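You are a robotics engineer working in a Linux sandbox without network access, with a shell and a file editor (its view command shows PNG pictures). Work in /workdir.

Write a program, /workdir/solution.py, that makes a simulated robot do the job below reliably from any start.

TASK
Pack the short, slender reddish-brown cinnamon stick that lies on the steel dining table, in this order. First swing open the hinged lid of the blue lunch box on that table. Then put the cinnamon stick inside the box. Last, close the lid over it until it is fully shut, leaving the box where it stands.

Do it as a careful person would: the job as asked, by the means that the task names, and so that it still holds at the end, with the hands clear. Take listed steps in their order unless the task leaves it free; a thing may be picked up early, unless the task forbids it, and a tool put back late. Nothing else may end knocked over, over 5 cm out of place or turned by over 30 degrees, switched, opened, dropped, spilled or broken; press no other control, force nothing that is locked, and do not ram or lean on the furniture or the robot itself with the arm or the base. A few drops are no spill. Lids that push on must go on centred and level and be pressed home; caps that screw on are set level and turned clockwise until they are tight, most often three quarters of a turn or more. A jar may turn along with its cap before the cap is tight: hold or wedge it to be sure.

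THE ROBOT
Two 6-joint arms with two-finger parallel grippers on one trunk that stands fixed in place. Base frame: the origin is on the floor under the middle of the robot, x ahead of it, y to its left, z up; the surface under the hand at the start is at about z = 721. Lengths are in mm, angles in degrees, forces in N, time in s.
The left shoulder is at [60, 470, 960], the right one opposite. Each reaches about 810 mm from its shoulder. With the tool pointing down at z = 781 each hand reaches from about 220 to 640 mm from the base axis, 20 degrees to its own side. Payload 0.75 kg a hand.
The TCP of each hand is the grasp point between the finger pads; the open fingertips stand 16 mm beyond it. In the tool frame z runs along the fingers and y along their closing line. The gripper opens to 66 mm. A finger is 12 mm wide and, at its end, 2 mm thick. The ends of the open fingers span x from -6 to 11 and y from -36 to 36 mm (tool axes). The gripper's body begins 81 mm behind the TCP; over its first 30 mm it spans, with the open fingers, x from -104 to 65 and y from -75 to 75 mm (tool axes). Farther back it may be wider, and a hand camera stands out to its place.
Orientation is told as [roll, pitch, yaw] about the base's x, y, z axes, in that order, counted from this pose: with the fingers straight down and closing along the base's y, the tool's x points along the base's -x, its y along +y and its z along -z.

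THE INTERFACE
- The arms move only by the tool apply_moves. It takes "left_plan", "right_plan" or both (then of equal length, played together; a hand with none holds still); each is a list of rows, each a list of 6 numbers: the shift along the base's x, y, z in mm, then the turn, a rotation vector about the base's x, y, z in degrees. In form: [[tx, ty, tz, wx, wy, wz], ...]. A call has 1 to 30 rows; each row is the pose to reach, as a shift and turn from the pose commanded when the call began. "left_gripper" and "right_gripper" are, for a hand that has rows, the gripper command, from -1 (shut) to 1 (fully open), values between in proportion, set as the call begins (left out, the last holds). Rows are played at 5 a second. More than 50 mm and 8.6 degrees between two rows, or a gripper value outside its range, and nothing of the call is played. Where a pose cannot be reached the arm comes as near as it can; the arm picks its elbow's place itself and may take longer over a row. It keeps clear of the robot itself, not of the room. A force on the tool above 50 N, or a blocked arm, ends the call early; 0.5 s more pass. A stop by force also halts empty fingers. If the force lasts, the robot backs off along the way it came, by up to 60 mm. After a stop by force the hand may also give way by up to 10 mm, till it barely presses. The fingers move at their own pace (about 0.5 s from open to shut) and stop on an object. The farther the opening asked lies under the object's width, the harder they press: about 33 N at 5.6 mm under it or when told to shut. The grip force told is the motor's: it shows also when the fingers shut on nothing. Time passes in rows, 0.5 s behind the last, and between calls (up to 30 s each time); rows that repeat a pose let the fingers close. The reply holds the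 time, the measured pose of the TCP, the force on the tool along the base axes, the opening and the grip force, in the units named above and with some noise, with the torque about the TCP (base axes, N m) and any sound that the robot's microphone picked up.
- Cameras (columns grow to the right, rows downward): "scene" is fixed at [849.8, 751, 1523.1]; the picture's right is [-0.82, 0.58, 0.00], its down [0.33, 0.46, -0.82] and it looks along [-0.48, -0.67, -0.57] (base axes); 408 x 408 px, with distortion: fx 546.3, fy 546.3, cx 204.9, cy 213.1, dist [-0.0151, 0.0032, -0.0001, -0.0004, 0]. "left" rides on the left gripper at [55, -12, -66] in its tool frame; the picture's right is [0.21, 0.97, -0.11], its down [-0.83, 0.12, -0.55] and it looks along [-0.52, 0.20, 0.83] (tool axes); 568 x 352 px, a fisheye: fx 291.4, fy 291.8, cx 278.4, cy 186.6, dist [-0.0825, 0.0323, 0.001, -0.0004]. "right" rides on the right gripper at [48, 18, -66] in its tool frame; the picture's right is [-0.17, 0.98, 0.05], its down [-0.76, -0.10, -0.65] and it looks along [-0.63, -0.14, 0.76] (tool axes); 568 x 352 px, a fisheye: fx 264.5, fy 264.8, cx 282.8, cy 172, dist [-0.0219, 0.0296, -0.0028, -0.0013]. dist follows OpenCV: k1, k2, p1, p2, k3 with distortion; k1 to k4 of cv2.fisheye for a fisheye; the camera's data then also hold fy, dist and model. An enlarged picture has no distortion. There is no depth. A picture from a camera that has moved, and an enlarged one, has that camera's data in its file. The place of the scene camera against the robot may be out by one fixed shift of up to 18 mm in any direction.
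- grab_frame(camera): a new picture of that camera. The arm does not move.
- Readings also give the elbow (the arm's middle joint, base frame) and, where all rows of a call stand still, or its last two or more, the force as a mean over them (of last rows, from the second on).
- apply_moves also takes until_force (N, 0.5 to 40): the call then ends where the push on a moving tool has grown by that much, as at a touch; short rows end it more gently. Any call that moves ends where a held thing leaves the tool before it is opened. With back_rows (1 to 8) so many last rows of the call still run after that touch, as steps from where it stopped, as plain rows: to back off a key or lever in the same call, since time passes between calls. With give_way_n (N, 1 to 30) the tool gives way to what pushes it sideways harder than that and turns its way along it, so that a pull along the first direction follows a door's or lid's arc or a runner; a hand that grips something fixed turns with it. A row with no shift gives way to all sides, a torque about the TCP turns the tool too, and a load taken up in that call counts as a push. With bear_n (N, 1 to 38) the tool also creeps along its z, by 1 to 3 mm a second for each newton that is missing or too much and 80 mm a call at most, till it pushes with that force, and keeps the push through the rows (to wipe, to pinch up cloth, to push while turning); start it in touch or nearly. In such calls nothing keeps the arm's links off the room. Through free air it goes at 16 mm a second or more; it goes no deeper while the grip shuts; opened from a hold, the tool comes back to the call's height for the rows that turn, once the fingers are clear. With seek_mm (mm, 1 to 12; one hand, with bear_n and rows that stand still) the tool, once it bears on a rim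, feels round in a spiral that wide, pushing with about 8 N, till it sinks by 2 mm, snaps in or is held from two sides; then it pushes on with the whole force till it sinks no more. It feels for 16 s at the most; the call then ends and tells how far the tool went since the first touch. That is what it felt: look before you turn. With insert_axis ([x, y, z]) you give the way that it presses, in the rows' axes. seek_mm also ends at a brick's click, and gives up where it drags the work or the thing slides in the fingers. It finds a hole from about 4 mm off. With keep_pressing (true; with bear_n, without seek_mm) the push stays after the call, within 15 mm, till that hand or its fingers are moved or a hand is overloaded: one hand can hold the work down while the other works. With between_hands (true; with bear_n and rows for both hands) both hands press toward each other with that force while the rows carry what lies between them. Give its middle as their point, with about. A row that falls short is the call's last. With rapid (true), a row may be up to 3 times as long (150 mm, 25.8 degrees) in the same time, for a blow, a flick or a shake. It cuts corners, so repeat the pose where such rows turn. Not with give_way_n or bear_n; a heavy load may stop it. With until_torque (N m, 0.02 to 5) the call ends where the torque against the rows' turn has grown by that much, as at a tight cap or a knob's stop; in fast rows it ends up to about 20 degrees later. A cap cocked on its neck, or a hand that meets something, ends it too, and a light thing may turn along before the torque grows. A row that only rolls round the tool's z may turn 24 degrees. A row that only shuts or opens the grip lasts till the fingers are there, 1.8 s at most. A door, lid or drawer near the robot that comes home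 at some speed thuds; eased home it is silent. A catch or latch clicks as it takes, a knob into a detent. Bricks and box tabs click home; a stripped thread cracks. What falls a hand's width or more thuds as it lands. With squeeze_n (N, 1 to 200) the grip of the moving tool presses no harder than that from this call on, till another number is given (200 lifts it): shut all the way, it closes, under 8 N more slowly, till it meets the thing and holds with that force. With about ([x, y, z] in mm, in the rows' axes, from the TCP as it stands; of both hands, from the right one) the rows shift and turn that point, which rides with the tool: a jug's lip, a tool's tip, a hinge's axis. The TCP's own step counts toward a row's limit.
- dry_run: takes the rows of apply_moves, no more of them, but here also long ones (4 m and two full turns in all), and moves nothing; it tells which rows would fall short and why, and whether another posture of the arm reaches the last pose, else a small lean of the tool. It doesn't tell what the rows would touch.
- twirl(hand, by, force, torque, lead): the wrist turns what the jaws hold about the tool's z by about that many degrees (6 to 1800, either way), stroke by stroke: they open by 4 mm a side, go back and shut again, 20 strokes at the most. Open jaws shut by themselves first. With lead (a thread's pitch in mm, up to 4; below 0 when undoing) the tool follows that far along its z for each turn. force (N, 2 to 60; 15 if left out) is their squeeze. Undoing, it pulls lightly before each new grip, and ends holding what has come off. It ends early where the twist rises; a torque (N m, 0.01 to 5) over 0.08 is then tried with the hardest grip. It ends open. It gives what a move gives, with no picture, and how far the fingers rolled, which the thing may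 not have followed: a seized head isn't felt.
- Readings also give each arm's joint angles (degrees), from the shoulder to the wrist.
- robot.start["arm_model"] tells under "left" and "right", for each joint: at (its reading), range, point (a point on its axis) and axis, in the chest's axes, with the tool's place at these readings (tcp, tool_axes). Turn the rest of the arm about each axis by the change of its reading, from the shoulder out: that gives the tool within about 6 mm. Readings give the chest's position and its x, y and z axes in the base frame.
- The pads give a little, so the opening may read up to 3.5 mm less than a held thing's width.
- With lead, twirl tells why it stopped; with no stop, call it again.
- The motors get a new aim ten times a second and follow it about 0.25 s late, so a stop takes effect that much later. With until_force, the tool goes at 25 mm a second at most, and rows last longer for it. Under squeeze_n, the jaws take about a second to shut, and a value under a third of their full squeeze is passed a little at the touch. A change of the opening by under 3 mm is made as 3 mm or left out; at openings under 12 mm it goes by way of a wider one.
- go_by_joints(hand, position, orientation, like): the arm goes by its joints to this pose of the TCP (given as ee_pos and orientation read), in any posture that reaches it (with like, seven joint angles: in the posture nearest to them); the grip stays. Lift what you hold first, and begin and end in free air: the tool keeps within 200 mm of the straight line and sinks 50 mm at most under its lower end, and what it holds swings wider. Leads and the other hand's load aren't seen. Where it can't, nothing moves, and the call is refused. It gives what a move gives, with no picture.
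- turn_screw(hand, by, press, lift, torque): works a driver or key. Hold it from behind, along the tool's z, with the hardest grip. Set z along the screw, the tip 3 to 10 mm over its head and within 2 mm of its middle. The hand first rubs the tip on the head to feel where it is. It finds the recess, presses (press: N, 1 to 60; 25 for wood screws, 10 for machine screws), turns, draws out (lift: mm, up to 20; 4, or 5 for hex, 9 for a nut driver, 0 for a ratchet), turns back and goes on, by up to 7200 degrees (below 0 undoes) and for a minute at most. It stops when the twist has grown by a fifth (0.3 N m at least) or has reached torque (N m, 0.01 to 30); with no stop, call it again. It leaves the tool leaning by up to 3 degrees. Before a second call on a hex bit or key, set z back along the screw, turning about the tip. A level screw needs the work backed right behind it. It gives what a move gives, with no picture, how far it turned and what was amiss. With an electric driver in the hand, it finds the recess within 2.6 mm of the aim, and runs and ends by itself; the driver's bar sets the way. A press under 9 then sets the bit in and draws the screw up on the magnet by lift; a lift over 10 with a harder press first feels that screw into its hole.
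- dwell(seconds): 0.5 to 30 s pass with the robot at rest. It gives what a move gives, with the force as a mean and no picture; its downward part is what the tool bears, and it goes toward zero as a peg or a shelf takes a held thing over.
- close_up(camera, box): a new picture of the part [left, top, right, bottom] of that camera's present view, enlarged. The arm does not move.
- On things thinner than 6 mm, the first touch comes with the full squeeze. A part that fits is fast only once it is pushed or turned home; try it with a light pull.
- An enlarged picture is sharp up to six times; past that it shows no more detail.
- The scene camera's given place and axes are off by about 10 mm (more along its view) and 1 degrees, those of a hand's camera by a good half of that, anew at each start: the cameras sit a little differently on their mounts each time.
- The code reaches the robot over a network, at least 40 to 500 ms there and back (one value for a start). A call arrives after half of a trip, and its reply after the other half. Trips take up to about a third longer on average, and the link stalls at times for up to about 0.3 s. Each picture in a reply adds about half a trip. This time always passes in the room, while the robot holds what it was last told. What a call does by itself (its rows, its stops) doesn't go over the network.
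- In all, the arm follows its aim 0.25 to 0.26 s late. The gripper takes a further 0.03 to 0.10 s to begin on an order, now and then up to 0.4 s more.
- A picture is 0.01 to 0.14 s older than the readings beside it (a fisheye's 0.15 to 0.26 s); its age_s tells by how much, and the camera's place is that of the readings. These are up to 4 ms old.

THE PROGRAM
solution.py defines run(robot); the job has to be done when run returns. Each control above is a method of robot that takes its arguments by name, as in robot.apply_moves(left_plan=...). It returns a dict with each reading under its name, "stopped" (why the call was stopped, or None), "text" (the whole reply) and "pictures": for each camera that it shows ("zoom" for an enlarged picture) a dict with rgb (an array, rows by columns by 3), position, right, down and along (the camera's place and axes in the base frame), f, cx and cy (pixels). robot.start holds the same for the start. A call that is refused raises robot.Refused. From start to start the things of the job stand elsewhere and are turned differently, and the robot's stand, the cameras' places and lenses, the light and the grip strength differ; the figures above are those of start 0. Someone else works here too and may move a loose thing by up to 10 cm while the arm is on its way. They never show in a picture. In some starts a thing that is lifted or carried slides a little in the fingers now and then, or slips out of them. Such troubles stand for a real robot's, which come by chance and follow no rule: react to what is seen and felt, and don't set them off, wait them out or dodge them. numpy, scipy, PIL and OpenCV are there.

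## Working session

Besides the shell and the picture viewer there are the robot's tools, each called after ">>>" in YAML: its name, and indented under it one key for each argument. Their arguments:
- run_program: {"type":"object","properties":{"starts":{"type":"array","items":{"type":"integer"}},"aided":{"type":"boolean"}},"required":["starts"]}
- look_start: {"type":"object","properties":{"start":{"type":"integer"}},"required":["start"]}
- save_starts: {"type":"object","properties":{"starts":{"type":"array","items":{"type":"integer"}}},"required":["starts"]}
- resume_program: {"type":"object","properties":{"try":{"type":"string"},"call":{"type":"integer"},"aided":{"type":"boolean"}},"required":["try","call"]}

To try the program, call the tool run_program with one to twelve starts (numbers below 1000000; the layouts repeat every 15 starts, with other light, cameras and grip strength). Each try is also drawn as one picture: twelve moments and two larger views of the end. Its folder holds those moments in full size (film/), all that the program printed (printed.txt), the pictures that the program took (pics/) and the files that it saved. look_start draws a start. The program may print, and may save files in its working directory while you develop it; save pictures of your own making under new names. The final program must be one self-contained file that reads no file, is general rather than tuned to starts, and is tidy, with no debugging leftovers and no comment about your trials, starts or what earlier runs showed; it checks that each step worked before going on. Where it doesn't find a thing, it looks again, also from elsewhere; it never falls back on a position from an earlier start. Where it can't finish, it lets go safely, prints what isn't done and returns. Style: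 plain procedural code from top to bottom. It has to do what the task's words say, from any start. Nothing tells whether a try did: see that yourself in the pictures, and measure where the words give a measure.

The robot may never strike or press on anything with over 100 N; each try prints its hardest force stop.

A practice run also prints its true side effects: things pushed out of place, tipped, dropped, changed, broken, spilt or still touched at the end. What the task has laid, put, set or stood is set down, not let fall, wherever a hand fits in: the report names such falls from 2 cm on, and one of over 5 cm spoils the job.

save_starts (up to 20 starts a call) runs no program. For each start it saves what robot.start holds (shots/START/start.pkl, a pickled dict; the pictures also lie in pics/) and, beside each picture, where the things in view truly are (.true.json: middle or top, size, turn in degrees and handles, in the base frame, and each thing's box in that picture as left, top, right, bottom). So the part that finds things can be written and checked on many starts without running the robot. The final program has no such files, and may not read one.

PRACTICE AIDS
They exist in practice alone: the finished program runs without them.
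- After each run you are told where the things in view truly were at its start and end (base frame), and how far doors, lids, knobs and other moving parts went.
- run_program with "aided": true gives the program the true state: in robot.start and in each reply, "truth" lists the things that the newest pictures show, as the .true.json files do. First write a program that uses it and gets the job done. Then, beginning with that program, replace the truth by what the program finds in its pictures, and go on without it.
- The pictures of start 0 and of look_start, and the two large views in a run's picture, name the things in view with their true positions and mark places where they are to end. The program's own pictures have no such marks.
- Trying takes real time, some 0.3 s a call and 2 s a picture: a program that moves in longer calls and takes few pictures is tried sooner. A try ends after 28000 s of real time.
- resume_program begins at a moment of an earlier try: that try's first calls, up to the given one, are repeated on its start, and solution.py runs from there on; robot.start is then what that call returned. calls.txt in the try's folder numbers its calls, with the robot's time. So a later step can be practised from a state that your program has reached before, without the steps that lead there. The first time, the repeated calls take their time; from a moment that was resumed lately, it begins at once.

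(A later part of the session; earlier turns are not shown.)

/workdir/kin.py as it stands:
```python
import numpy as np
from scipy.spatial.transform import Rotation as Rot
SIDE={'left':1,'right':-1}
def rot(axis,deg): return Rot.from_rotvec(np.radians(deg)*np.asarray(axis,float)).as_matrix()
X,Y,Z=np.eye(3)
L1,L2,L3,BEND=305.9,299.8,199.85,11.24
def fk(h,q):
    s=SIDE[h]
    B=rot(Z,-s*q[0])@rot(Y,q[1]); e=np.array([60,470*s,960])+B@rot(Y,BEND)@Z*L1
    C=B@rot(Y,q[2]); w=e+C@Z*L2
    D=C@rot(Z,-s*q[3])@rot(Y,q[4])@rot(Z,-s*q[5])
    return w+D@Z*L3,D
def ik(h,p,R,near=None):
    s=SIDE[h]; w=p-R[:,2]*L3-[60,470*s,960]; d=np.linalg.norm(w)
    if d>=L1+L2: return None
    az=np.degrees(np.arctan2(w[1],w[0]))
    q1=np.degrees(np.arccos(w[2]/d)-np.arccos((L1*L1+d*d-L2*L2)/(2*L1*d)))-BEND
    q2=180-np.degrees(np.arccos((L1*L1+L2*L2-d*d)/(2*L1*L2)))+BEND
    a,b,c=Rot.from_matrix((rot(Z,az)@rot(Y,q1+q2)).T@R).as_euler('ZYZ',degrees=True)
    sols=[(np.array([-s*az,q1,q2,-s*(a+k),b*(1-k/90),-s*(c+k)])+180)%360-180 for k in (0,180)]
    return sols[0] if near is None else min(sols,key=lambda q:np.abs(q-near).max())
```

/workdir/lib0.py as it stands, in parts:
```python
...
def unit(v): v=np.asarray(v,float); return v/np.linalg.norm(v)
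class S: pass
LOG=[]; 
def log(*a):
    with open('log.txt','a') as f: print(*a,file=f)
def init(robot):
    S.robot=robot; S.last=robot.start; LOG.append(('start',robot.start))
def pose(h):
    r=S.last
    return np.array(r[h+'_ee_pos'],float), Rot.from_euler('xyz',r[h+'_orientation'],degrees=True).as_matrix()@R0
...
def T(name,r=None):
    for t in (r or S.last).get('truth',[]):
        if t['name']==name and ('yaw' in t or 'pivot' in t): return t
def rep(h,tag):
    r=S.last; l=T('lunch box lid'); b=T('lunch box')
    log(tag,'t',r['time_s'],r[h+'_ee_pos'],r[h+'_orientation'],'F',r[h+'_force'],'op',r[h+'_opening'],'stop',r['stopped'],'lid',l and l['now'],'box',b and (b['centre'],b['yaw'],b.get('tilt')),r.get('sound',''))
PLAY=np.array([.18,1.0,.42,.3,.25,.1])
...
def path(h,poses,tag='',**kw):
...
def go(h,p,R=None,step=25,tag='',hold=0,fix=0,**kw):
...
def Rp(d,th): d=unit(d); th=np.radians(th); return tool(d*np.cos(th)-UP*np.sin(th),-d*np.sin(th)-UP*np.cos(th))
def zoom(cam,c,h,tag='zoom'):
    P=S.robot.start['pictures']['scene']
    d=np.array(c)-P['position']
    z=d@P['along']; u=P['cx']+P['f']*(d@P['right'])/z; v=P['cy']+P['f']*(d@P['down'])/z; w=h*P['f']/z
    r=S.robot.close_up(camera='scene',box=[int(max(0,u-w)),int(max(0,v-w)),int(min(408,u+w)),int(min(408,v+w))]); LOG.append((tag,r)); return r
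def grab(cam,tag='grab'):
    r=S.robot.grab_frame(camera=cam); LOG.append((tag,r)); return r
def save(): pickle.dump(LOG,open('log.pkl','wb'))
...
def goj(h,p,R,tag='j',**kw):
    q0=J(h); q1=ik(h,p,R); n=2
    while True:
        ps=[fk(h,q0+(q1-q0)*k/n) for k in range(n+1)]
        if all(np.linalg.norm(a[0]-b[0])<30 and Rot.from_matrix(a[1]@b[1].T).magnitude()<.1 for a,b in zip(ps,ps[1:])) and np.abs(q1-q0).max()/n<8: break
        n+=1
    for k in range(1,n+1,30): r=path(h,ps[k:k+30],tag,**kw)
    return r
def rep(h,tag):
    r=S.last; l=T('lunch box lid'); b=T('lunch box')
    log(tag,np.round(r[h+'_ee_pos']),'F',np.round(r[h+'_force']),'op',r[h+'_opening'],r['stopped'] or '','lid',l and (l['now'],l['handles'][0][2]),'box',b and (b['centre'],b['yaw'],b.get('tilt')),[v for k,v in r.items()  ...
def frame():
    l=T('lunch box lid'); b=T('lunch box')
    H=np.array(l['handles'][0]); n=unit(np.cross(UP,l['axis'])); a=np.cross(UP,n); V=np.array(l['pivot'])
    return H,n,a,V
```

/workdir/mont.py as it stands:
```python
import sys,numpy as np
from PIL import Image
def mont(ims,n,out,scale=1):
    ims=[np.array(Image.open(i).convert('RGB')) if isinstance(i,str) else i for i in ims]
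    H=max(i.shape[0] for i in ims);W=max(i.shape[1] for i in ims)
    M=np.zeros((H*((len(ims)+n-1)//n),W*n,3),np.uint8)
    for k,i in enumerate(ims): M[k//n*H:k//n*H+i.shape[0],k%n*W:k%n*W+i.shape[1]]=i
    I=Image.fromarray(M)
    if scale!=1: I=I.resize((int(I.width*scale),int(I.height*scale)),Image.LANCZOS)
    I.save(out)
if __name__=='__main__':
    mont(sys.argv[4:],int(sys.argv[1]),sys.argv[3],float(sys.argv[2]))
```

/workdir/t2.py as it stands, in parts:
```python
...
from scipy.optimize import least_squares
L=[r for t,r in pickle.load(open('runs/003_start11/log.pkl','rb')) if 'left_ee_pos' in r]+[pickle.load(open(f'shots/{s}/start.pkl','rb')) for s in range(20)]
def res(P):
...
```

View /workdir/pics/a.png

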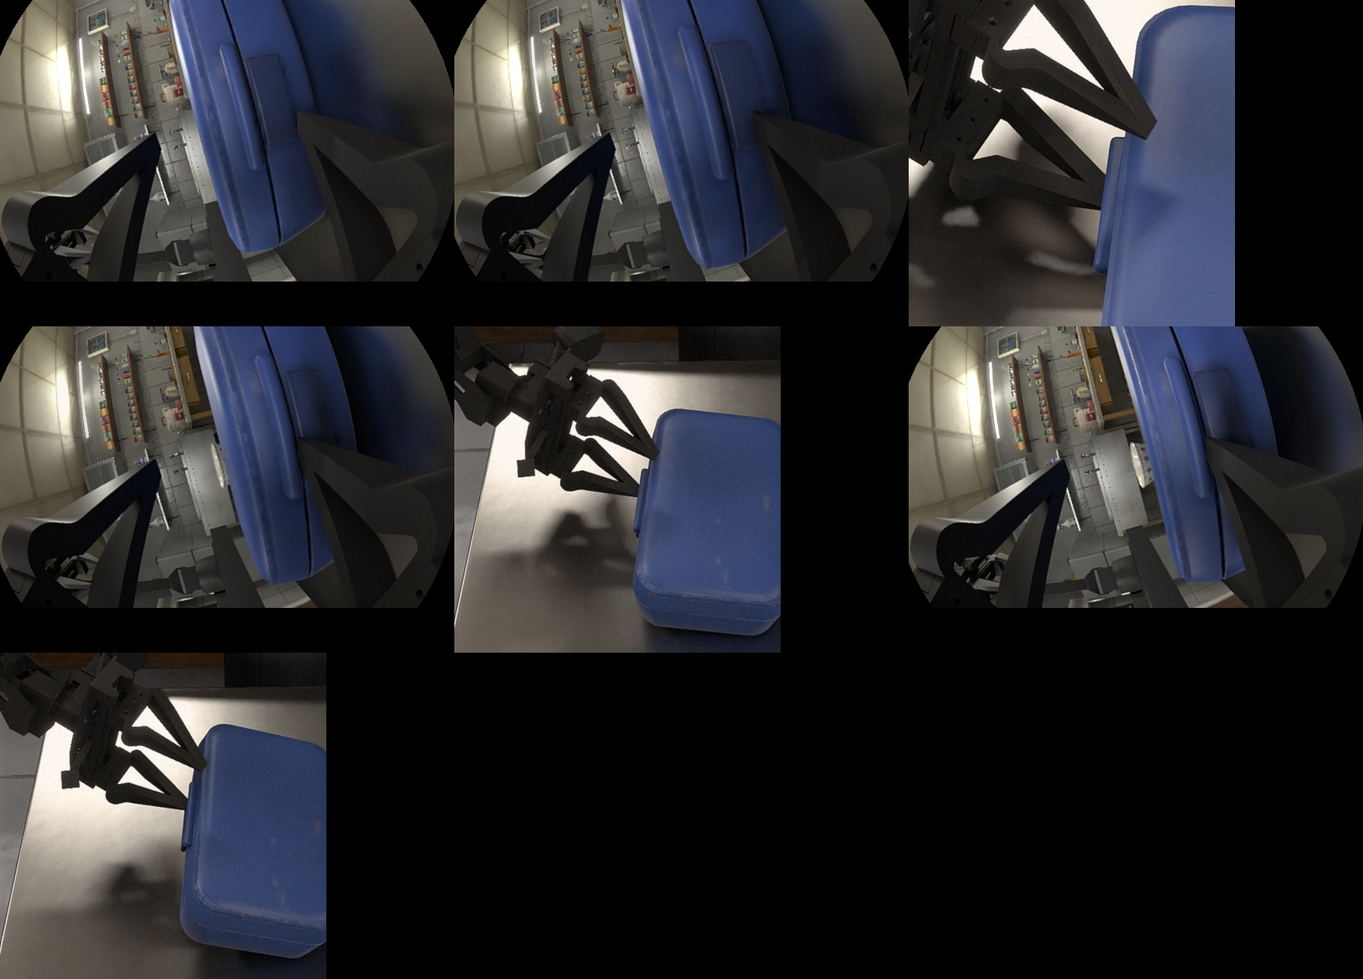

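```bash
cd /workdir; cat runs/008_start11/calls.txt | tr '\n' ';'; cat > e7.py <<'E'
def run(robot):
    init(robot)
    try:
        H,n,a,V=frame(); h='right'
        rep(h,'0'); p,R=pose(h)
        path(h,[(p+UP*45-n*8,R)]*2,'flick',rapid=True); log(S.last['text'])
        zoom('scene',H,150)
        path(h,[(p+UP*45-n*8,R)]*10,'wait')
    finally: save()
E
cat kin.py lib0.py e7.py > solution.py
```

```text
1 6.7 s apply_moves;2 9.7 s apply_moves;3 11.4 s apply_moves;4 12.4 s apply_moves;5 12.6 s grab_frame;6 14.7 s apply_moves;7 15.8 s apply_moves;8 15.9 s grab_frame;9 16.2 s close_up;10 17.3 s apply_moves;11 18.6 s apply_moves;12 19.6 s apply_moves;13 20.9 s apply_moves;14 22.1 s apply_moves;15 22.4 s grab_frame;16 22.6 s close_up;17 23.7 s apply_moves;18 25.2 s apply_moves;19 26.6 s apply_moves;20 26.8 s grab_frame;21 27.0 s close_up;
```

>>> resume_program:
  try: "008_start11"
  call: 10
  aided: true

```text
start 11: the program crashed; ended at 18 s after 1 calls; force stops 0; side effects: lunch box was pushed out of place; lunch box lid is still touched; picture: runs/009_start11/film.png
truly, at the start (base frame, mm): lunch box lid middle [499.0, -25.0, 785.0], turned to -0.0 degrees (shut 0.0, open 105.0); cinnamon quill middle [331.0, 141.0, 725.0], turned 64.0 degrees; chopstick middle [478.0, 206.0, 722.0], turned -5.0 degrees; chopstick middle [474.0, 241.0, 722.0], turned 3.0 degrees; used rice bowl middle [433.0, 347.0, 746.0], turned -72.0 degrees; lunch box middle [499.0, -23.0, 740.0], turned 0.0 degrees; table drawer middle [408.0, 102.0, 622.0], slid to 0.0 (shut 0.0, open 255.0)
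truly, at the end (base frame, mm): lunch box lid middle [498.0, -7.0, 801.0], turned to 0.0 degrees (shut 0.0, open 105.0); cinnamon quill middle [331.0, 141.0, 725.0], turned 64.0 degrees; lunch box middle [499.0, -18.0, 758.0], turned 1.0 degrees; table drawer middle [408.0, 102.0, 622.0], slid to 0.0 (shut 0.0, open 255.0); chopstick middle [478.0, 206.0, 722.0], turned -5.0 degrees; chopstick middle [474.0, 241.0, 722.0], turned 3.0 degrees; used rice bowl middle [433.0, 347.0, 746.0], turned -72.0 degrees
truly, parts that move: lunch box lid turns from 0 (shut) to 105 (open) degrees: -0 at the start, -0 to -0 on the way, 0 at the end; table drawer slides from 0 (shut) to 255 (open) mm: 0 at the start, 0 to 0 on the way, 0 at the end
Traceback (most recent call last):
  File "solution.py", line 108, in run
    zoom('scene',H,150)
    ~~~~^^^^^^^^^^^^^^^
  File "solution.py", line 69, in zoom
    P=S.robot.start['pictures']['scene']
      ~~~~~~~~~~~~~~~~~~~~~~~~~^^^^^^^^^
KeyError: 'scene'
```

```bash
cd /workdir; d=$(ls -d runs/* | tail -1); echo $d; grep -v 'left_\|right_\|chest' $d/log.txt
```

```text
runs/009_start11
0 [495. -99. 797.] F [ 10.   4. -13.] op 66.1  lid (-0.0, 768.0) box ([499.0, -18.0, 740.0], -1.0, 0) 
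flick [495. -90. 847.] F [ 12.   6. -13.] op 66.1  lid (0.0, 807.0) box ([499.0, -18.0, 758.0], 1.0, 18) 
time_s: 18.4
right joints allow a turn about the tool's z of: [60.0, -290.0]
```

```bash
cd /workdir; sed -i "s/    P=S.robot.start\['pictures'\]\['scene'\]/    P=S.scene=getattr(S,'scene',None) or S.robot.start['pictures'].get('scene') or grab('scene')['pictures']['scene']/" lib0.py; cat > e8.py <<'E'
def run(robot):
    init(robot)
    try:
        H,n,a,V=frame(); C=np.array(T('lunch box')['centre'])+UP*15
        zoom('scene',C,150); zoom('scene',T('cinnamon quill')['centre'],60)
        rng=np.random.default_rng(int(C[0]))
        for h in SIDE: goj(h,np.array([330,SIDE[h]*400,1050.]),Rp([1,-SIDE[h]*.3,0],70))
        for h in SIDE:
            s=SIDE[h]; rad=unit((C-[60,470*s,0])*[1,1,0]); k=0
            for it in range(2000):
                d=rot(Z,rng.uniform(-35,35))@rad; R=Rp(d,rng.uniform(40,90))@rot(Z,rng.uniform(-100,100))
                if k==0: R=Rp(rad,rng.uniform(50,90))@rot(Z,rng.uniform(-20,20))
                view=R@unit([-.52+rng.uniform(0,.25)*(k>0),0,.85])
                p=C+UP*35*(k==0)-view*(rng.uniform(100,220) if k else rng.uniform(50,90))
                q=ik(h,p,R)
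                if q is None or q[4]<25 or q[4]>115 or q[2]<35 or abs(q[5])>165 or abs(q[3])>150 or p[2]<C[2]+75 or p[0]<260: continue
                goj(h,p+UP*0,R); S.last=robot.dwell(seconds=.5); LOG.append(('dwell',S.last)); grab(h); k+=1
                if k==7: break
            goj(h,np.array([330,SIDE[h]*400,1050.]),Rp([1,-SIDE[h]*.3,0],70))
    finally: save()
E
cat kin.py lib0.py e8.py > solution.py
```

```text
(no output)
```

>>> run_program:
  starts: [0,5,8,11]
  aided: true

```text
start 0: the program ran to its end; ended at 88 s after 48 calls; force stops 0; side effects: none; picture: runs/010_start0/film.png
truly, at the start (base frame, mm): lunch box lid middle [460.0, 26.0, 785.0], turned to -0.0 degrees (shut 0.0, open 105.0); cinnamon quill middle [290.0, 5.0, 728.0], turned 71.0 degrees; lunch box middle [460.0, 28.0, 742.0], turned -6.0 degrees; chopstick middle [371.0, 296.0, 724.0], turned 1.0 degrees; chopstick middle [370.0, 310.0, 724.0], turned 1.0 degrees; used rice bowl middle [301.0, 395.0, 748.0], turned -101.0 degrees
truly, at the end (base frame, mm): lunch box lid middle [460.0, 26.0, 785.0], turned to -0.0 degrees (shut 0.0, open 105.0); cinnamon quill middle [290.0, 5.0, 728.0], turned 71.0 degrees; used rice bowl middle [301.0, 395.0, 748.0], turned -101.0 degrees; chopstick middle [370.0, 310.0, 724.0], turned 1.0 degrees; chopstick middle [371.0, 296.0, 724.0], turned 1.0 degrees
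truly, parts that move: lunch box lid turns from 0 (shut) to 105 (open) degrees: -0 at the start, -0 to -0 on the way, -0 at the end

start 5: the program ran to its end; ended at 88 s after 49 calls; force stops 0; side effects: none; picture: runs/010_start5/film.png
truly, at the start (base frame, mm): lunch box lid middle [499.0, 86.0, 783.0], turned to -0.0 degrees (shut 0.0, open 105.0); cinnamon quill middle [312.0, -42.0, 717.0], turned -89.0 degrees; chopstick middle [400.0, 225.0, 713.0], turned 6.0 degrees; chopstick middle [398.0, 239.0, 713.0], turned 6.0 degrees; lunch box middle [502.0, 87.0, 734.0], turned -61.0 degrees; used rice bowl middle [387.0, 366.0, 737.0], turned -91.0 degrees; table drawer middle [361.0, 99.0, 613.0], slid to 0.0 (shut 0.0, open 255.0)
truly, at the end (base frame, mm): lunch box lid middle [499.0, 86.0, 783.0], turned to -0.0 degrees (shut 0.0, open 105.0); cinnamon quill middle [312.0, -42.0, 717.0], turned -89.0 degrees; used rice bowl middle [387.0, 366.0, 737.0], turned -91.0 degrees; chopstick middle [398.0, 239.0, 713.0], turned 6.0 degrees; chopstick middle [400.0, 225.0, 713.0], turned 6.0 degrees
truly, parts that move: lunch box lid turns from 0 (shut) to 105 (open) degrees: -0 at the start, -0 to -0 on the way, -0 at the end; table drawer slides from 0 (shut) to 255 (open) mm: 0 at the start, 0 to 0 on the way, 0 at the end

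start 8: the program ran to its end; ended at 79 s after 48 calls; force stops 0; side effects: none; picture: runs/010_start8/film.png
truly, at the start (base frame, mm): lunch box lid middle [457.0, -77.0, 793.0], turned to -0.0 degrees (shut 0.0, open 105.0); cinnamon quill middle [268.0, -7.0, 730.0], turned 45.0 degrees; lunch box middle [459.0, -79.0, 746.0], turned -126.0 degrees; chopstick middle [421.0, 252.0, 726.0], turned -6.0 degrees; chopstick middle [410.0, 285.0, 726.0], turned 4.0 degrees; used rice bowl middle [378.0, 367.0, 750.0], turned -113.0 degrees
truly, at the end (base frame, mm): lunch box lid middle [457.0, -77.0, 793.0], turned to -0.0 degrees (shut 0.0, open 105.0); cinnamon quill middle [268.0, -7.0, 730.0], turned 45.0 degrees; used rice bowl middle [378.0, 367.0, 750.0], turned -113.0 degrees; chopstick middle [410.0, 285.0, 726.0], turned 4.0 degrees; chopstick middle [421.0, 252.0, 726.0], turned -6.0 degrees
truly, parts that move: lunch box lid turns from 0 (shut) to 105 (open) degrees: -0 at the start, -0 to -0 on the way, -0 at the end; table drawer slides from 0 (shut) to 255 (open) mm: 0 at the start, 0 to 0 on the way, 0 at the end

start 11: the program ran to its end; ended at 80 s after 48 calls; force stops 0; side effects: none; picture: runs/010_start11/film.png
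truly, at the start (base frame, mm): lunch box lid middle [499.0, -25.0, 785.0], turned to -0.0 degrees (shut 0.0, open 105.0); cinnamon quill middle [331.0, 141.0, 725.0], turned 64.0 degrees; chopstick middle [478.0, 206.0, 722.0], turned -5.0 degrees; chopstick middle [474.0, 241.0, 722.0], turned 3.0 degrees; used rice bowl middle [433.0, 347.0, 746.0], turned -72.0 degrees; lunch box middle [499.0, -23.0, 740.0], turned 0.0 degrees; table drawer middle [408.0, 102.0, 622.0], slid to 0.0 (shut 0.0, open 255.0)
truly, at the end (base frame, mm): lunch box lid middle [499.0, -25.0, 785.0], turned to -0.0 degrees (shut 0.0, open 105.0); cinnamon quill middle [331.0, 141.0, 725.0], turned 64.0 degrees; used rice bowl middle [433.0, 347.0, 746.0], turned -72.0 degrees; chopstick middle [474.0, 241.0, 722.0], turned 3.0 degrees; chopstick middle [478.0, 206.0, 722.0], turned -5.0 degrees
truly, parts that move: lunch box lid turns from 0 (shut) to 105 (open) degrees: -0 at the start, -0 to -0 on the way, -0 at the end; table drawer slides from 0 (shut) to 255 (open) mm: 0 at the start, 0 to 0 on the way, 0 at the end
```

```bash
cd /workdir; python3 mont.py 4 .75 pics/a.png $(ls runs/010_start5/pics/*t.png | grep -v 000_)
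```

```text
(no output)
```

View /workdir/pics/a.png

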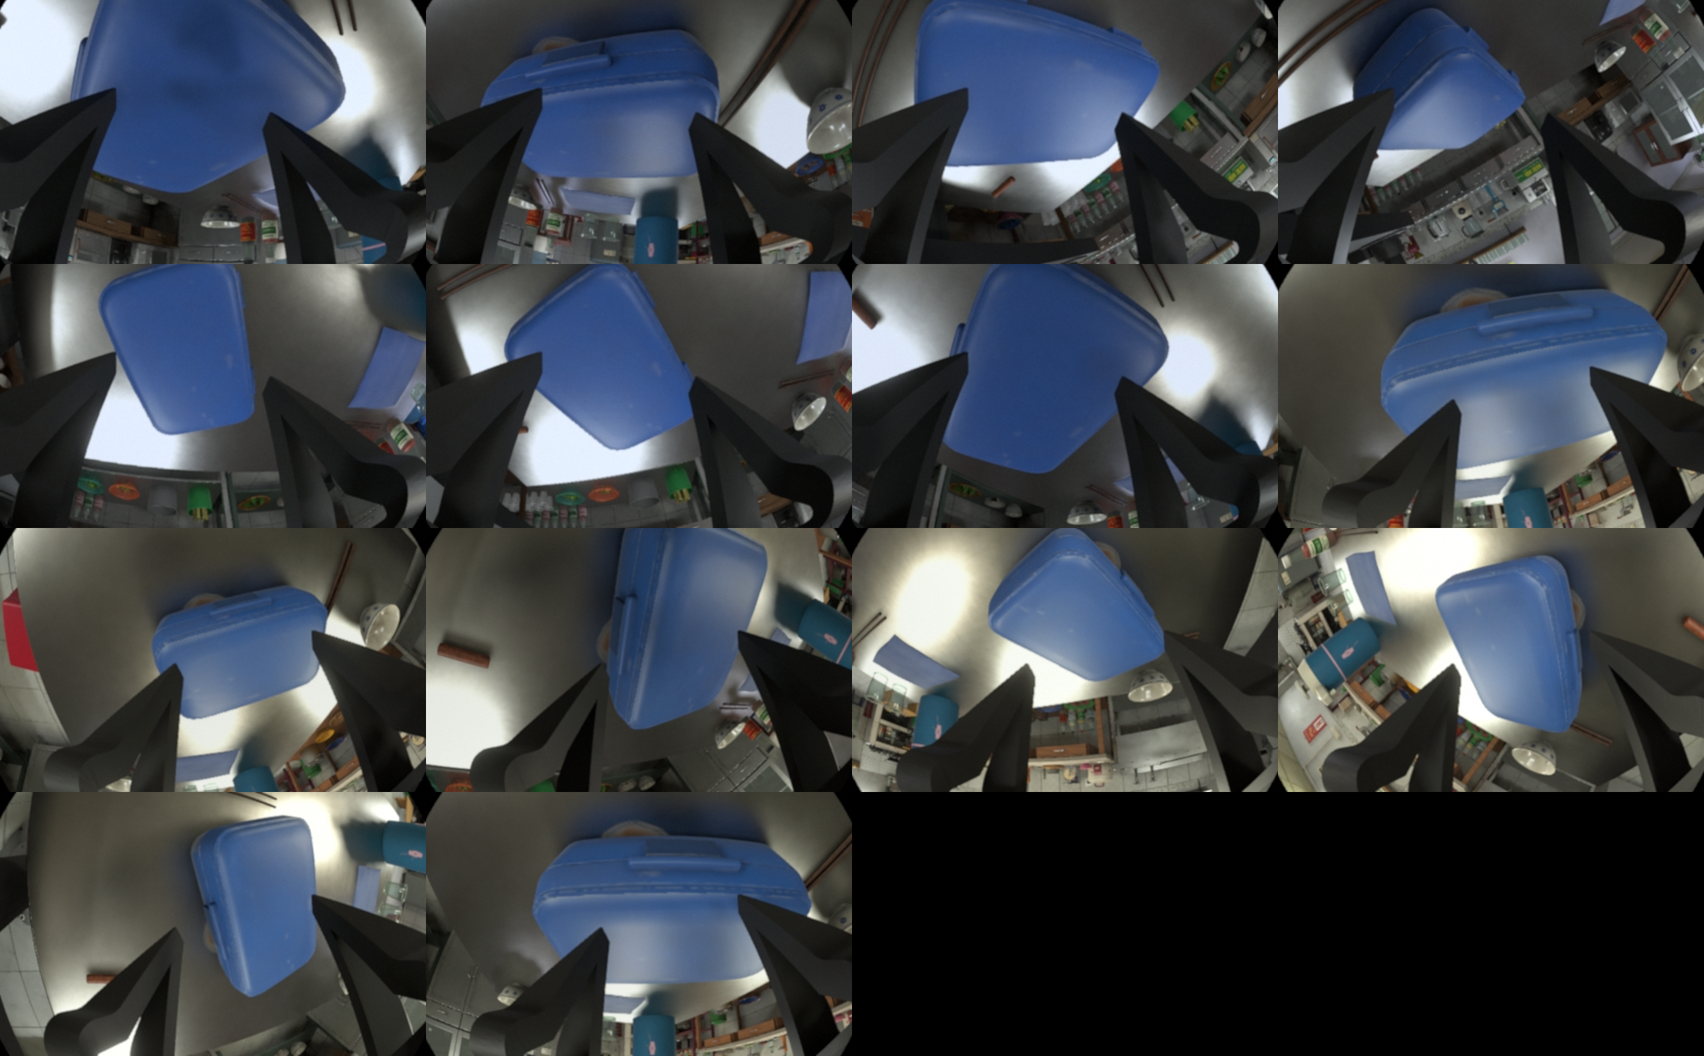

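```bash
cd /workdir; cat > vis.py <<'E'
import cv2, numpy as np
from scipy.ndimage import map_coordinates
from scipy.optimize import least_squares
from scipy.spatial.transform import Rotation as Rot
def cam_axes(P):
    u,_,vt=np.linalg.svd(np.array([P['right'],P['down'],P['along']],float).T); return u@vt
def lens(P,d):
    k=P.get('dist',np.zeros(5)); r=np.hypot(d[:,0],d[:,1])+1e-9
    if P.get('model')=='fisheye':
        t=np.minimum(np.arctan2(r,d[:,2]),1.6); g=t*(1+k[0]*t**2+k[1]*t**4+k[2]*t**6+k[3]*t**8)/r
    else:
        t=r/d[:,2]; g=(1+k[0]*t**2+k[1]*t**4)/d[:,2]
    return np.c_[P['cx']+P['f']*g*d[:,0],P['cy']+P.get('fy',P['f'])*g*d[:,1]]
def rays(P,uv):
    k=P.get('dist',np.zeros(5)); m=(np.atleast_2d(uv)-[P['cx'],P['cy']])/[P['f'],P.get('fy',P['f'])]
    t=r=np.hypot(*m.T)+1e-9
    fish=P.get('model')=='fisheye'
    for _ in range(8): t=r/(1+k[0]*t**2+k[1]*t**4+fish*(k[2]*t**6+k[3]*t**8))
    if not fish: t=np.arctan(t)
    return np.c_[m*(np.sin(t)/r)[:,None],np.cos(t)]
def hull(d):
    """indices of the outline corners of a convex solid given in camera axes; inward normals of its cone"""
    u=d/np.linalg.norm(d,axis=1)[:,None]; c=u.mean(0)
    for _ in range(20):
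        c/=np.linalg.norm(c); w=u@c
        if w.min()>.1: break
        c=c+.15*u[w.argmin()]
    e1=np.cross(c,[.3,1,.1]); e2=np.cross(c,e1); w=np.maximum(u@c,1e-3)
    i=cv2.convexHull((np.c_[u@e1,u@e2]/w[:,None]).astype(np.float32)*1000,returnPoints=False)[:,0]
    N=np.cross(u[i],np.roll(u[i],-1,0)); N/=np.linalg.norm(N,axis=1)[:,None]+1e-12
    return i,N*np.sign(N@c)[:,None]
def outline(P,pts,R,t,gap=4):
    d=pts@R.T+t; i,N=hull(d); j=np.roll(i,-1); r=np.linalg.norm(d,axis=1); u=d/r[:,None]
    ln=np.linalg.norm(u[j]-u[i],axis=1)*P['f']; cum=np.r_[0,np.cumsum(ln)]
    s=np.arange(gap/2,cum[-1],gap); k=np.searchsorted(cum,s)-1; f=(s-cum[k])/ln[k]
    f=f/r[j[k]]/(f/r[j[k]]+(1-f)/r[i[k]])
    return i[k],j[k],f[:,None],N[k]
def normals(P,d,N):
    uv=lens(P,d); tang=lens(P,d+np.cross(N,d)*1e-3)-uv; out=lens(P,d-N*.1)-uv
    n=np.c_[tang[:,1],-tang[:,0]]; n*=np.sign((n*out).sum(1))[:,None]/(np.linalg.norm(n,axis=1)[:,None]+1e-12)
    return uv,n
def covered(d,solid,margin):
    N=hull(solid)[1]; return (d/np.linalg.norm(d,axis=1)[:,None]@N.T).min(1)>-margin
def sample(img,xy):
    return cv2.remap(img,xy[...,0].astype(np.float32),xy[...,1].astype(np.float32),cv2.INTER_LINEAR,borderMode=cv2.BORDER_REPLICATE)
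E
cat > data.py <<'E'
import pickle,glob,numpy as np
from kin import *
from vis import *
R0=np.diag([-1.,1,-1])
def tpose(r,h): return np.array(r[h+'_ee_pos']),Rot.from_euler('xyz',r[h+'_orientation'],degrees=True).as_matrix()@R0
def mount(r,h,P):
    p,R=tpose(r,h); return R.T@(P['position']-p),R.T@cam_axes(P)
def truthbox(tr):
    l=[t for t in tr if t['name']=='lunch box lid']; b=[t for t in tr if t['name']=='lunch box' and 'tilt' in t]
    if not l or not b: return None
    l=l[0];b=b[0]
    H=np.array(l['handles'][0]); v=H-l['pivot']; yaw=b['yaw']; y2=np.degrees(np.arctan2(v[0],-v[1])); y3=np.degrees(np.arctan2(-l['axis'][1],-l['axis'][0]))
    yaw+=(((y2-yaw+180)%360-180)*(abs(l['now'])<30)+((y3-yaw+180)%360-180))/3
    return dict(c=np.array([*b['centre'][:2],b['foot_top_z'][0]]),yaw=yaw,s=b['size'][0]/200,lid=l['now'],tilt=b['tilt'])
def load(run):
    L=pickle.load(open(run+'/log.pkl','rb')); out=[]; last=L[0][1]; box=None
    for tag,r in L:
        if 'left_ee_pos' in r: last=r
        box=truthbox(r.get('truth',[])) or box
        for c,P in r['pictures'].items(): out.append(dict(tag=tag,cam=c,P=P,r=last,box=box,start=L[0][1]))
    return out
E
cat > ffit.py <<'E'
from data import *
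from mont import mont
def finger(G,sg,op=66):
    xa,xb,xa2,xb2,t0,t1=G; y=op/2
    return np.array([[xa,y,16],[xb,y,16],[xa,y+t0,16],[xb,y+t0,16],[xa2,y,-14],[xb2,y,-14],[xa2,y+t1,-14],[xb2,y+t1,-14]])*[1,sg,1]
def edges(G,op=66):
    pts=[];tan=[];ins=[]
    for sg in (1,-1):
        F=finger(G,sg,op)
        for a,b,fs in ((4,0,np.linspace(0,.95,20)),(0,1,np.linspace(.2,.8,10)),(3,7,np.linspace(.05,1,20))):
            for f in fs: pts.append(F[a]+(F[b]-F[a])*f); tan.append(F[b]-F[a]); ins.append(F.mean(0))
    return np.array(pts),np.array(tan),np.array(ins)
sets=[]
for s in range(20):
    r=pickle.load(open(f'shots/{s}/start.pkl','rb'))
    for h in SIDE:
        Ps=[r['pictures'][h]]
        for run in glob.glob(f'runs/010_start{s}'): Ps+=[o['P'] for o in load(run) if o['cam']==h and o['tag']!='start']
        sets.append(dict(P=Ps[0],imgs=[cv2.GaussianBlur(np.sqrt(P['rgb'].astype(np.float32)),(0,0),.8) for P in Ps],m=mount(r,h,Ps[0]),d=np.zeros(6)))
def proj(S,G,d):
    pts,tan,ins=edges(G); c,A=S['m']; A=Rot.from_rotvec(np.radians(d[3:])).as_matrix()@A; f=lambda x:lens(S['P'],(x-c-d[:3])@A)
    uv=f(pts); t=f(pts+tan*.01)-uv; n=np.c_[t[:,1],-t[:,0]]; n/=np.linalg.norm(n,axis=1)[:,None]; n*=np.sign(((uv-f(ins))*n).sum(1))[:,None]
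    return uv,n
def strength(S,uv,n):
    return np.mean([np.minimum(np.linalg.norm(np.maximum(sample(I,uv+n*1.2)-sample(I,uv-n*1.2),0),axis=-1),9)**.5 for I in S['imgs']],0)
G=np.array([-3,3,-12,17,1,9.])
import os
if os.path.exists('G.npy'): G=np.load('G.npy')
for S in sets:
    uv,n=proj(S,G,np.zeros(6)); pts=edges(G)[0]; c,A=S['m']
    D=np.stack(np.meshgrid(np.arange(-8,8.1,.7),np.arange(-8,8.1,.7),np.arange(-14,14.1,1.4)),-1).reshape(-1,3)
    UV=lens(S['P'],(((pts-c)@A)[None]-D[:,None]).reshape(-1,3)).reshape(len(D),-1,2)
    sc=strength(S,UV,n).mean(1); S['d'][:3]=A@D[sc.argmax()]
for rad in (12,8,5,3):
    for S in sets:
        uv,n=proj(S,G,S['d']); ts=np.arange(-rad,rad+.1,.25); sc=strength(S,uv[:,None]+n[:,None]*ts[:,None],n[:,None]); S['e']=uv+n*ts[sc.argmax(1)][:,None]; S['n']=n
    def res1(S,G,d): return np.r_[((proj(S,G,d)[0]-S['e'])*S['n']).sum(1),d[:3]/8,d[3:]*1.5]
    from scipy.sparse import lil_matrix
    sp=lil_matrix((106*40,246)); sp[:,:6]=1
    for k in range(40): sp[106*k:106*k+106,6+6*k:12+6*k]=1
    x=least_squares(lambda x:np.concatenate([res1(S,x[:6],x[6+6*k:12+6*k]) for k,S in enumerate(sets)]),np.r_[G,np.concatenate([S['d'] for S in sets])],loss='cauchy',f_scale=1,jac_sparsity=sp,max_nfev=25).x
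    G=x[:6]
    for k,S in enumerate(sets): S['d']=x[6+6*k:12+6*k]
    print(G.round(2))
np.save('G.npy',G)
ims=[]
for S in sets:
    I=S['P']['rgb'].copy(); uv=proj(S,G,S['d'])[0]
    for u in uv: cv2.circle(I,tuple(np.int32(u.round())),1,(255,0,0),-1)
    ims.append(I[70:260,100:470])
print(np.array([np.median(np.abs(res1(S,G,S['d'])[:100])) for S in sets]).round(2))
D=np.array([np.r_[S['d'][:3]@S['m'][1],S['d'][3:]] for S in sets]); print(D.mean(0).round(2),D.std(0).round(2),np.abs(D).max(0).round(1)); print(np.array([S['m'][0] for S in sets]).round().T)
pickle.dump({(k//2,list(SIDE)[k%2]):S['d'] for k,S in enumerate(sets)},open('fd.pkl','wb'))
mont(ims[:20],4,'pics/a.png')
E
python3 ffit.py | head -4; time python3 ffit.py
```

```text
[ -4.34   5.47 -10.    13.48   0.87   9.36]
[ -4.3    5.78 -10.06  13.12   0.24   9.65]
[ -4.38   5.98 -10.06  12.97  -0.56   9.91]
[ -4.46   6.12 -10.06  12.85  -1.11  10.08]
[ -4.32   6.2  -10.19  12.78  -1.14  10.46]
[ -4.43   6.2  -10.22  12.76  -1.2   10.41]
[ -4.53   6.17 -10.22  12.69  -1.38  10.46]
[ -4.57   6.1  -10.23  12.65  -1.44  10.45]
[0.26 0.28 0.27 0.33 0.42 0.32 1.26 0.65 0.29 0.26 0.23 0.21 0.48 0.22
 0.24 0.32 0.29 0.23 0.27 0.25 0.35 0.33 0.3  0.3  0.45 0.3  0.4  0.23
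 0.28 0.19 0.26 0.25 0.5  0.26 0.42 0.48 0.24 0.25 0.59 0.25]
[-0.92  3.85  3.62  0.02 -0.14 -0.02] [3.57 2.84 7.06 0.41 0.23 0.34] [ 8.4  9.4 14.6  0.7  1.2  0.6]
[[ 57.  49.  47.  48.  53.  51.  49.  51.  53.  53.  46.  57.  55.  53.
   51.  48.  55.  51.  48.  54.  54.  51.  55.  51.  54.  51.  52.  53.
   52.  56.  50.  50.  52.  53.  52.  47.  54.  49.  46.  55.]
 [-12.  18.  -8.  14. -10.  13.  -6.  17. -16.  11.  -7.   9. -21.   8.
   -9.  19. -18.  16. -14.  13. -17.  17. -14.   8. -13.  19. -19.  10.
  -13.   9.  -9.  16. -19.   8. -15.  16.  -7.  11. -17.  10.]
 [-66. -65. -64. -62. -65. -65. -62. -64. -66. -66. -62. -65. -67. -63.
  -65. -67. -66. -65. -65. -63. -65. -66. -68. -63. -62. -65. -63. -61.
  -64. -65. -63. -66. -62. -65. -62. -61. -67. -67. -61. -62.]]
real	0m43.987s
user	0m44.581s
sys	0m0.244s
```

View /workdir/pics/a.png

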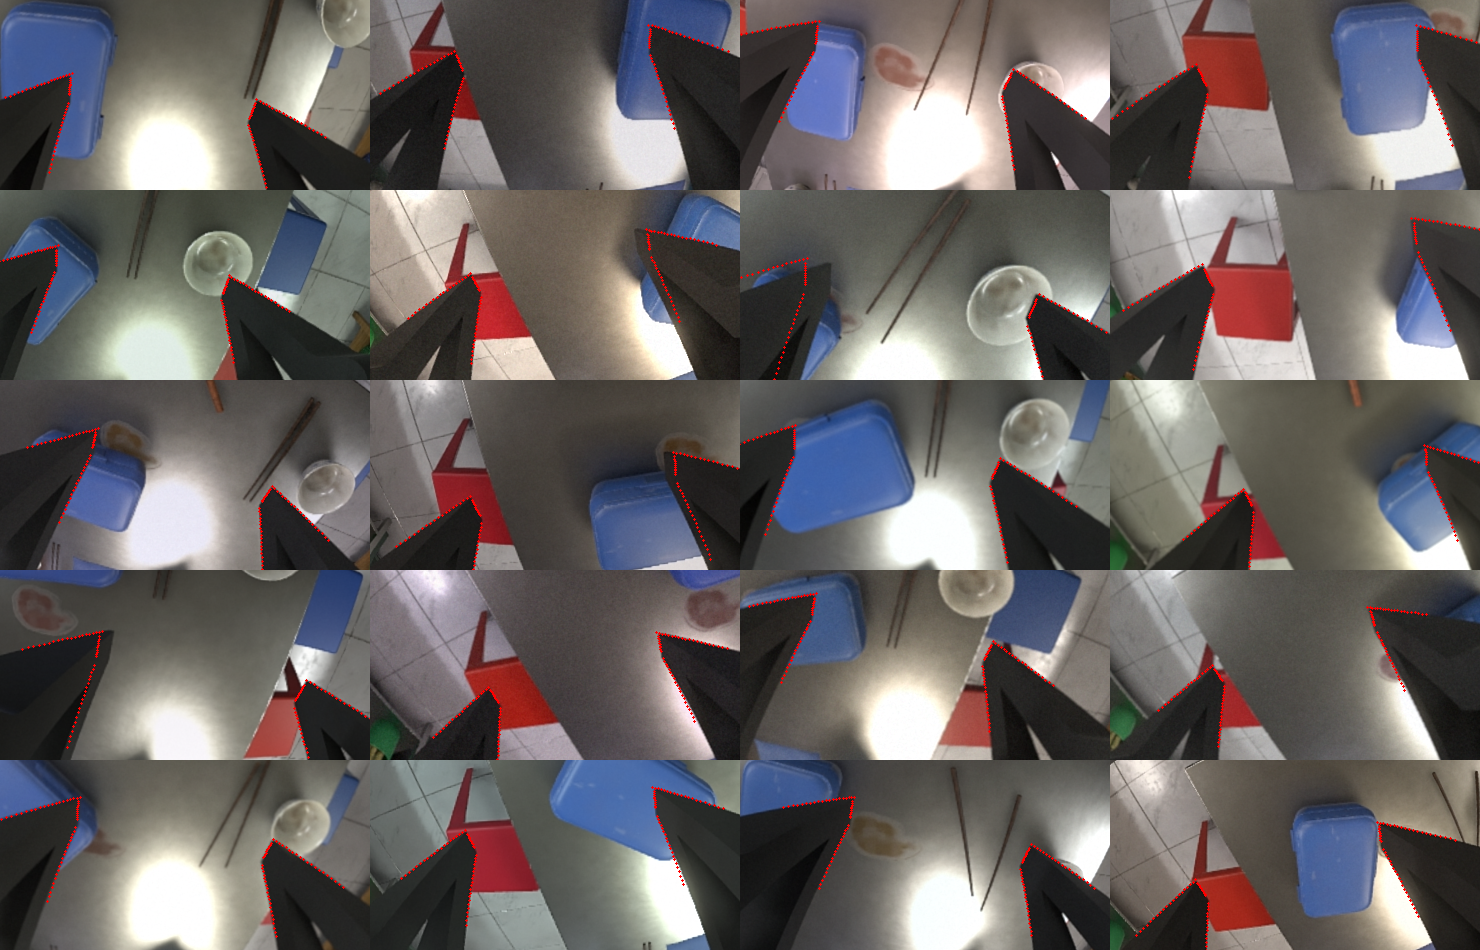

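```bash
cd /workdir; cat > e9.py <<'E'
def run(robot):
    init(robot)
    try:
        H,n,a,V=frame(); C=np.array(T('lunch box')['centre'])+UP*50
        zoom('scene',C-UP*35,150); zoom('scene',T('cinnamon quill')['centre'],60)
        for h in SIDE: goj(h,np.array([330,SIDE[h]*400,1050.]),Rp([1,-SIDE[h]*.3,0],70))
        for h in SIDE:
            s=SIDE[h]; rad=unit((C-[60,470*s,0])*[1,1,0])
            for th in range(90,30,-5):
                R=Rp(rad,th); p=C-R@unit([-.5,0,.85])*75
                q=ik(h,p,R)
                if q is not None and q[2]>40: break
            goj(h,p,R)
            for g in (1,.2,-.5,-1):
                go(h,p,R,grip=g,hold=3); grab(h)
            zoom('scene',p+UP*40,90)
            goj(h,np.array([330,SIDE[h]*400,1050.]),Rp([1,-SIDE[h]*.3,0],70))
    finally: save()
E
cat kin.py lib0.py e9.py > solution.py
```

```text
(no output)
```

>>> run_program:
  starts: [6,14,15]
  aided: true

```text
start 6: the program ran to its end; ended at 38 s after 26 calls; force stops 0; side effects: none; picture: runs/011_start6/film.png
truly, at the start (base frame, mm): lunch box lid middle [347.0, 107.0, 785.0], turned to -0.0 degrees (shut 0.0, open 105.0); cinnamon quill middle [247.0, -63.0, 728.0], turned -45.0 degrees; lunch box middle [349.0, 107.0, 743.0], turned -87.0 degrees; used rice bowl middle [291.0, 376.0, 749.0], turned -93.0 degrees; chopstick middle [308.0, 265.0, 726.0], turned 3.0 degrees; chopstick middle [309.0, 251.0, 726.0], turned 3.0 degrees; table drawer middle [360.0, 132.0, 626.0], slid to 0.0 (shut 0.0, open 255.0)
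truly, at the end (base frame, mm): lunch box lid middle [347.0, 107.0, 785.0], turned to -0.0 degrees (shut 0.0, open 105.0); cinnamon quill middle [247.0, -63.0, 728.0], turned -45.0 degrees; used rice bowl middle [291.0, 376.0, 749.0], turned -93.0 degrees; chopstick middle [308.0, 265.0, 726.0], turned 3.0 degrees; chopstick middle [309.0, 251.0, 726.0], turned 3.0 degrees; lunch box middle [349.0, 107.0, 743.0], turned -87.0 degrees
truly, parts that move: lunch box lid turns from 0 (shut) to 105 (open) degrees: -0 at the start, -0 to -0 on the way, -0 at the end; table drawer slides from 0 (shut) to 255 (open) mm: 0 at the start, 0 to 0 on the way, 0 at the end

start 14: the program crashed; ended at 0 s after 0 calls; force stops 0; side effects: none; picture: runs/011_start14/film.png
truly, at the start (base frame, mm): lunch box lid middle [348.0, -170.0, 790.0], turned to -0.0 degrees (shut 0.0, open 105.0); cinnamon quill middle [294.0, -12.0, 730.0], turned -126.0 degrees; lunch box top [347.0, -172.0, 728.0], turned 157.0 degrees; lunch box middle [347.0, -172.0, 745.0], turned 157.0 degrees; chopstick middle [371.0, 154.0, 727.0], turned -4.0 degrees; chopstick middle [372.0, 168.0, 727.0], turned -4.0 degrees; used rice bowl middle [379.0, 253.0, 751.0], turned -94.0 degrees; table drawer middle [396.0, 31.0, 627.0], slid to 0.0 (shut 0.0, open 255.0)
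truly, at the end (base frame, mm): lunch box lid middle [348.0, -170.0, 790.0], turned to -0.0 degrees (shut 0.0, open 105.0); cinnamon quill middle [294.0, -12.0, 730.0], turned -126.0 degrees; lunch box top [347.0, -172.0, 728.0], turned 157.0 degrees; lunch box middle [347.0, -172.0, 745.0], turned 157.0 degrees; chopstick middle [371.0, 154.0, 727.0], turned -4.0 degrees; chopstick middle [372.0, 168.0, 727.0], turned -4.0 degrees; used rice bowl middle [379.0, 253.0, 751.0], turned -94.0 degrees; table drawer middle [396.0, 31.0, 627.0], slid to 0.0 (shut 0.0, open 255.0)
truly, parts that move: lunch box lid turns from 0 (shut) to 105 (open) degrees: -0 at the start, -0 to -0 on the way, -0 at the end; table drawer slides from 0 (shut) to 255 (open) mm: 0 at the start, 0 to 0 on the way, 0 at the end
Traceback (most recent call last):
  File "solution.py", line 105, in run
    H,n,a,V=frame(); C=np.array(T('lunch box')['centre'])+UP*50
                                ~~~~~~~~~~~~~~^^^^^^^^^^
KeyError: 'centre'

start 15: the program ran to its end; ended at 38 s after 26 calls; force stops 0; side effects: none; picture: runs/011_start15/film.png
truly, at the start (base frame, mm): lunch box lid middle [460.0, 25.0, 785.0], turned to -0.0 degrees (shut 0.0, open 105.0); cinnamon quill middle [290.0, 5.0, 728.0], turned 71.0 degrees; lunch box middle [460.0, 28.0, 742.0], turned -6.0 degrees; chopstick middle [371.0, 296.0, 724.0], turned 1.0 degrees; chopstick middle [370.0, 310.0, 724.0], turned 1.0 degrees; used rice bowl middle [301.0, 395.0, 748.0], turned -101.0 degrees; table drawer middle [357.0, 76.0, 624.0], slid to 0.0 (shut 0.0, open 255.0)
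truly, at the end (base frame, mm): lunch box lid middle [460.0, 25.0, 785.0], turned to -0.0 degrees (shut 0.0, open 105.0); cinnamon quill middle [290.0, 5.0, 728.0], turned 71.0 degrees; used rice bowl middle [301.0, 395.0, 748.0], turned -101.0 degrees; chopstick middle [370.0, 310.0, 724.0], turned 1.0 degrees; chopstick middle [371.0, 296.0, 724.0], turned 1.0 degrees
truly, parts that move: lunch box lid turns from 0 (shut) to 105 (open) degrees: -0 at the start, -0 to -0 on the way, -0 at the end; table drawer slides from 0 (shut) to 255 (open) mm: 0 at the start, 0 to 0 on the way, 0 at the end
```

```bash
cd /workdir; cat > ffit2.py <<'E'
from data import *
from mont import mont
def finger(G,sg,op=66):
    w,xa2,xb2,y0,y1,t0,t1=G; y=op/2; xa,xb=3.4-w,3.4+w
    return np.array([[xa,y+y0,16],[xb,y+y0,16],[xa,y+t0,16],[xb,y+t0,16],[xa2,y+y1,-14],[xb2,y+y1,-14],[xa2,y+t1,-14],[xb2,y+t1,-14]])*[1,sg,1]
def edges(G,op=66):
    pts=[];tan=[];ins=[]
    for sg in (1,-1):
        F=finger(G,sg,op)
        for a,b,fs in ((4,0,np.linspace(0,.95,20)),(0,1,np.linspace(.2,.8,10)),(3,7,np.linspace(.05,1,20)))[2*(op<60):]:
            for f in fs: pts.append(F[a]+(F[b]-F[a])*f); tan.append(F[b]-F[a]); ins.append(F.mean(0))
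    return np.array(pts),np.array(tan),np.array(ins)
sets=[]
for run in sorted(glob.glob('runs/011_*')):
    for h in SIDE:
        O=[o for o in load(run) if o['cam']==h and o['tag']!='start']
        sets.append([dict(P=o['P'],op=o['r'][h+'_opening'],imgs=[cv2.GaussianBlur(np.sqrt(o['P']['rgb'].astype(np.float32)),(0,0),.8)],m=mount(o['r'],h,o['P'])) for o in O])
def proj(S,G,d):
    pts,tan,ins=edges(G,S['op']); c,A=S['m']; A=Rot.from_rotvec(np.radians(d[3:])).as_matrix()@A; f=lambda x:lens(S['P'],(x-c-d[:3])@A)
    uv=f(pts); t=f(pts+tan*.01)-uv; n=np.c_[t[:,1],-t[:,0]]; n/=np.linalg.norm(n,axis=1)[:,None]; n*=np.sign(((uv-f(ins))*n).sum(1))[:,None]
    return uv,n
def strength(S,uv,n):
    return np.mean([np.linalg.norm(np.maximum(sample(I,uv+n*1.2)**2-sample(I,uv-n*1.2)**2,0),axis=-1)**.5 for I in S['imgs']],0)
G=np.array([5.3,-7.5,15,0,1.2,1.5,11.]); ds=[]
for SS in sets:
    S=SS[0]; uv,n=proj(S,G,np.zeros(6)); pts=edges(G)[0]; c,A=S['m']
    D=np.stack(np.meshgrid(np.arange(-12,12.1,.7),np.arange(-12,12.1,.7),np.arange(-18,18.1,1.5)),-1).reshape(-1,3)
    UV=lens(S['P'],(((pts-c)@A)[None]-D[:,None]).reshape(-1,3)).reshape(len(D),-1,2)
    sc=strength(S,UV,n).mean(1); ds.append(np.r_[A@D[sc.argmax()],0,0,0])
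for rad in (12,8,5,3):
    for SS,d in zip(sets,ds):
      for S in SS:
        uv,n=proj(S,G,d); ts=np.arange(-rad,rad+.1,.25); sc=strength(S,uv[:,None]+n[:,None]*ts[:,None],n[:,None]); S['e']=uv+n*ts[sc.argmax(1)][:,None]; S['n']=n
    def res1(SS,G,d): return np.concatenate([((proj(S,G,d)[0]-S['e'])*S['n']).sum(1) for S in SS]+[d[:3]/8,d[3:]*1.5])
    x=least_squares(lambda x:np.concatenate([res1(SS,x[:7],x[7+6*k:13+6*k]) for k,SS in enumerate(sets)]),np.r_[G,np.concatenate(ds)],loss='cauchy',f_scale=1,max_nfev=20).x
    G=x[:7]; ds=x[7:].reshape(-1,6); print(G.round(2))
print(ds.round(2)); print([np.median(np.abs(res1(SS,G,d))).round(2) for SS,d in zip(sets,ds)]); print([S['op'] for S in sets[0]])
ims=[]
for SS,d in zip(sets[:3],ds):
  for S in SS:
    I=S['P']['rgb'].copy(); uv=proj(S,G,d)[0]
    for u in uv: I[int(round(u[1])),int(round(u[0]))]=(255,0,0)
    ims.append(I[70:260,100:470])
mont(ims,4,'pics/a.png')
E
time python3 ffit2.py;  python3 mont.py 3 1 pics/b.png $(ls runs/011_start{15,6}/pics/*zoom.png | grep -v '00[12]_' | head -3)
```

```text
Traceback (most recent call last):
  File "/workdir/ffit2.py", line 26, in <module>
    S=SS[0]; uv,n=proj(S,G,np.zeros(6)); pts=edges(G)[0]; c,A=S['m']
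      ~~^^^
IndexError: list index out of range

real	0m0.506s
user	0m0.533s
sys	0m0.087s
```

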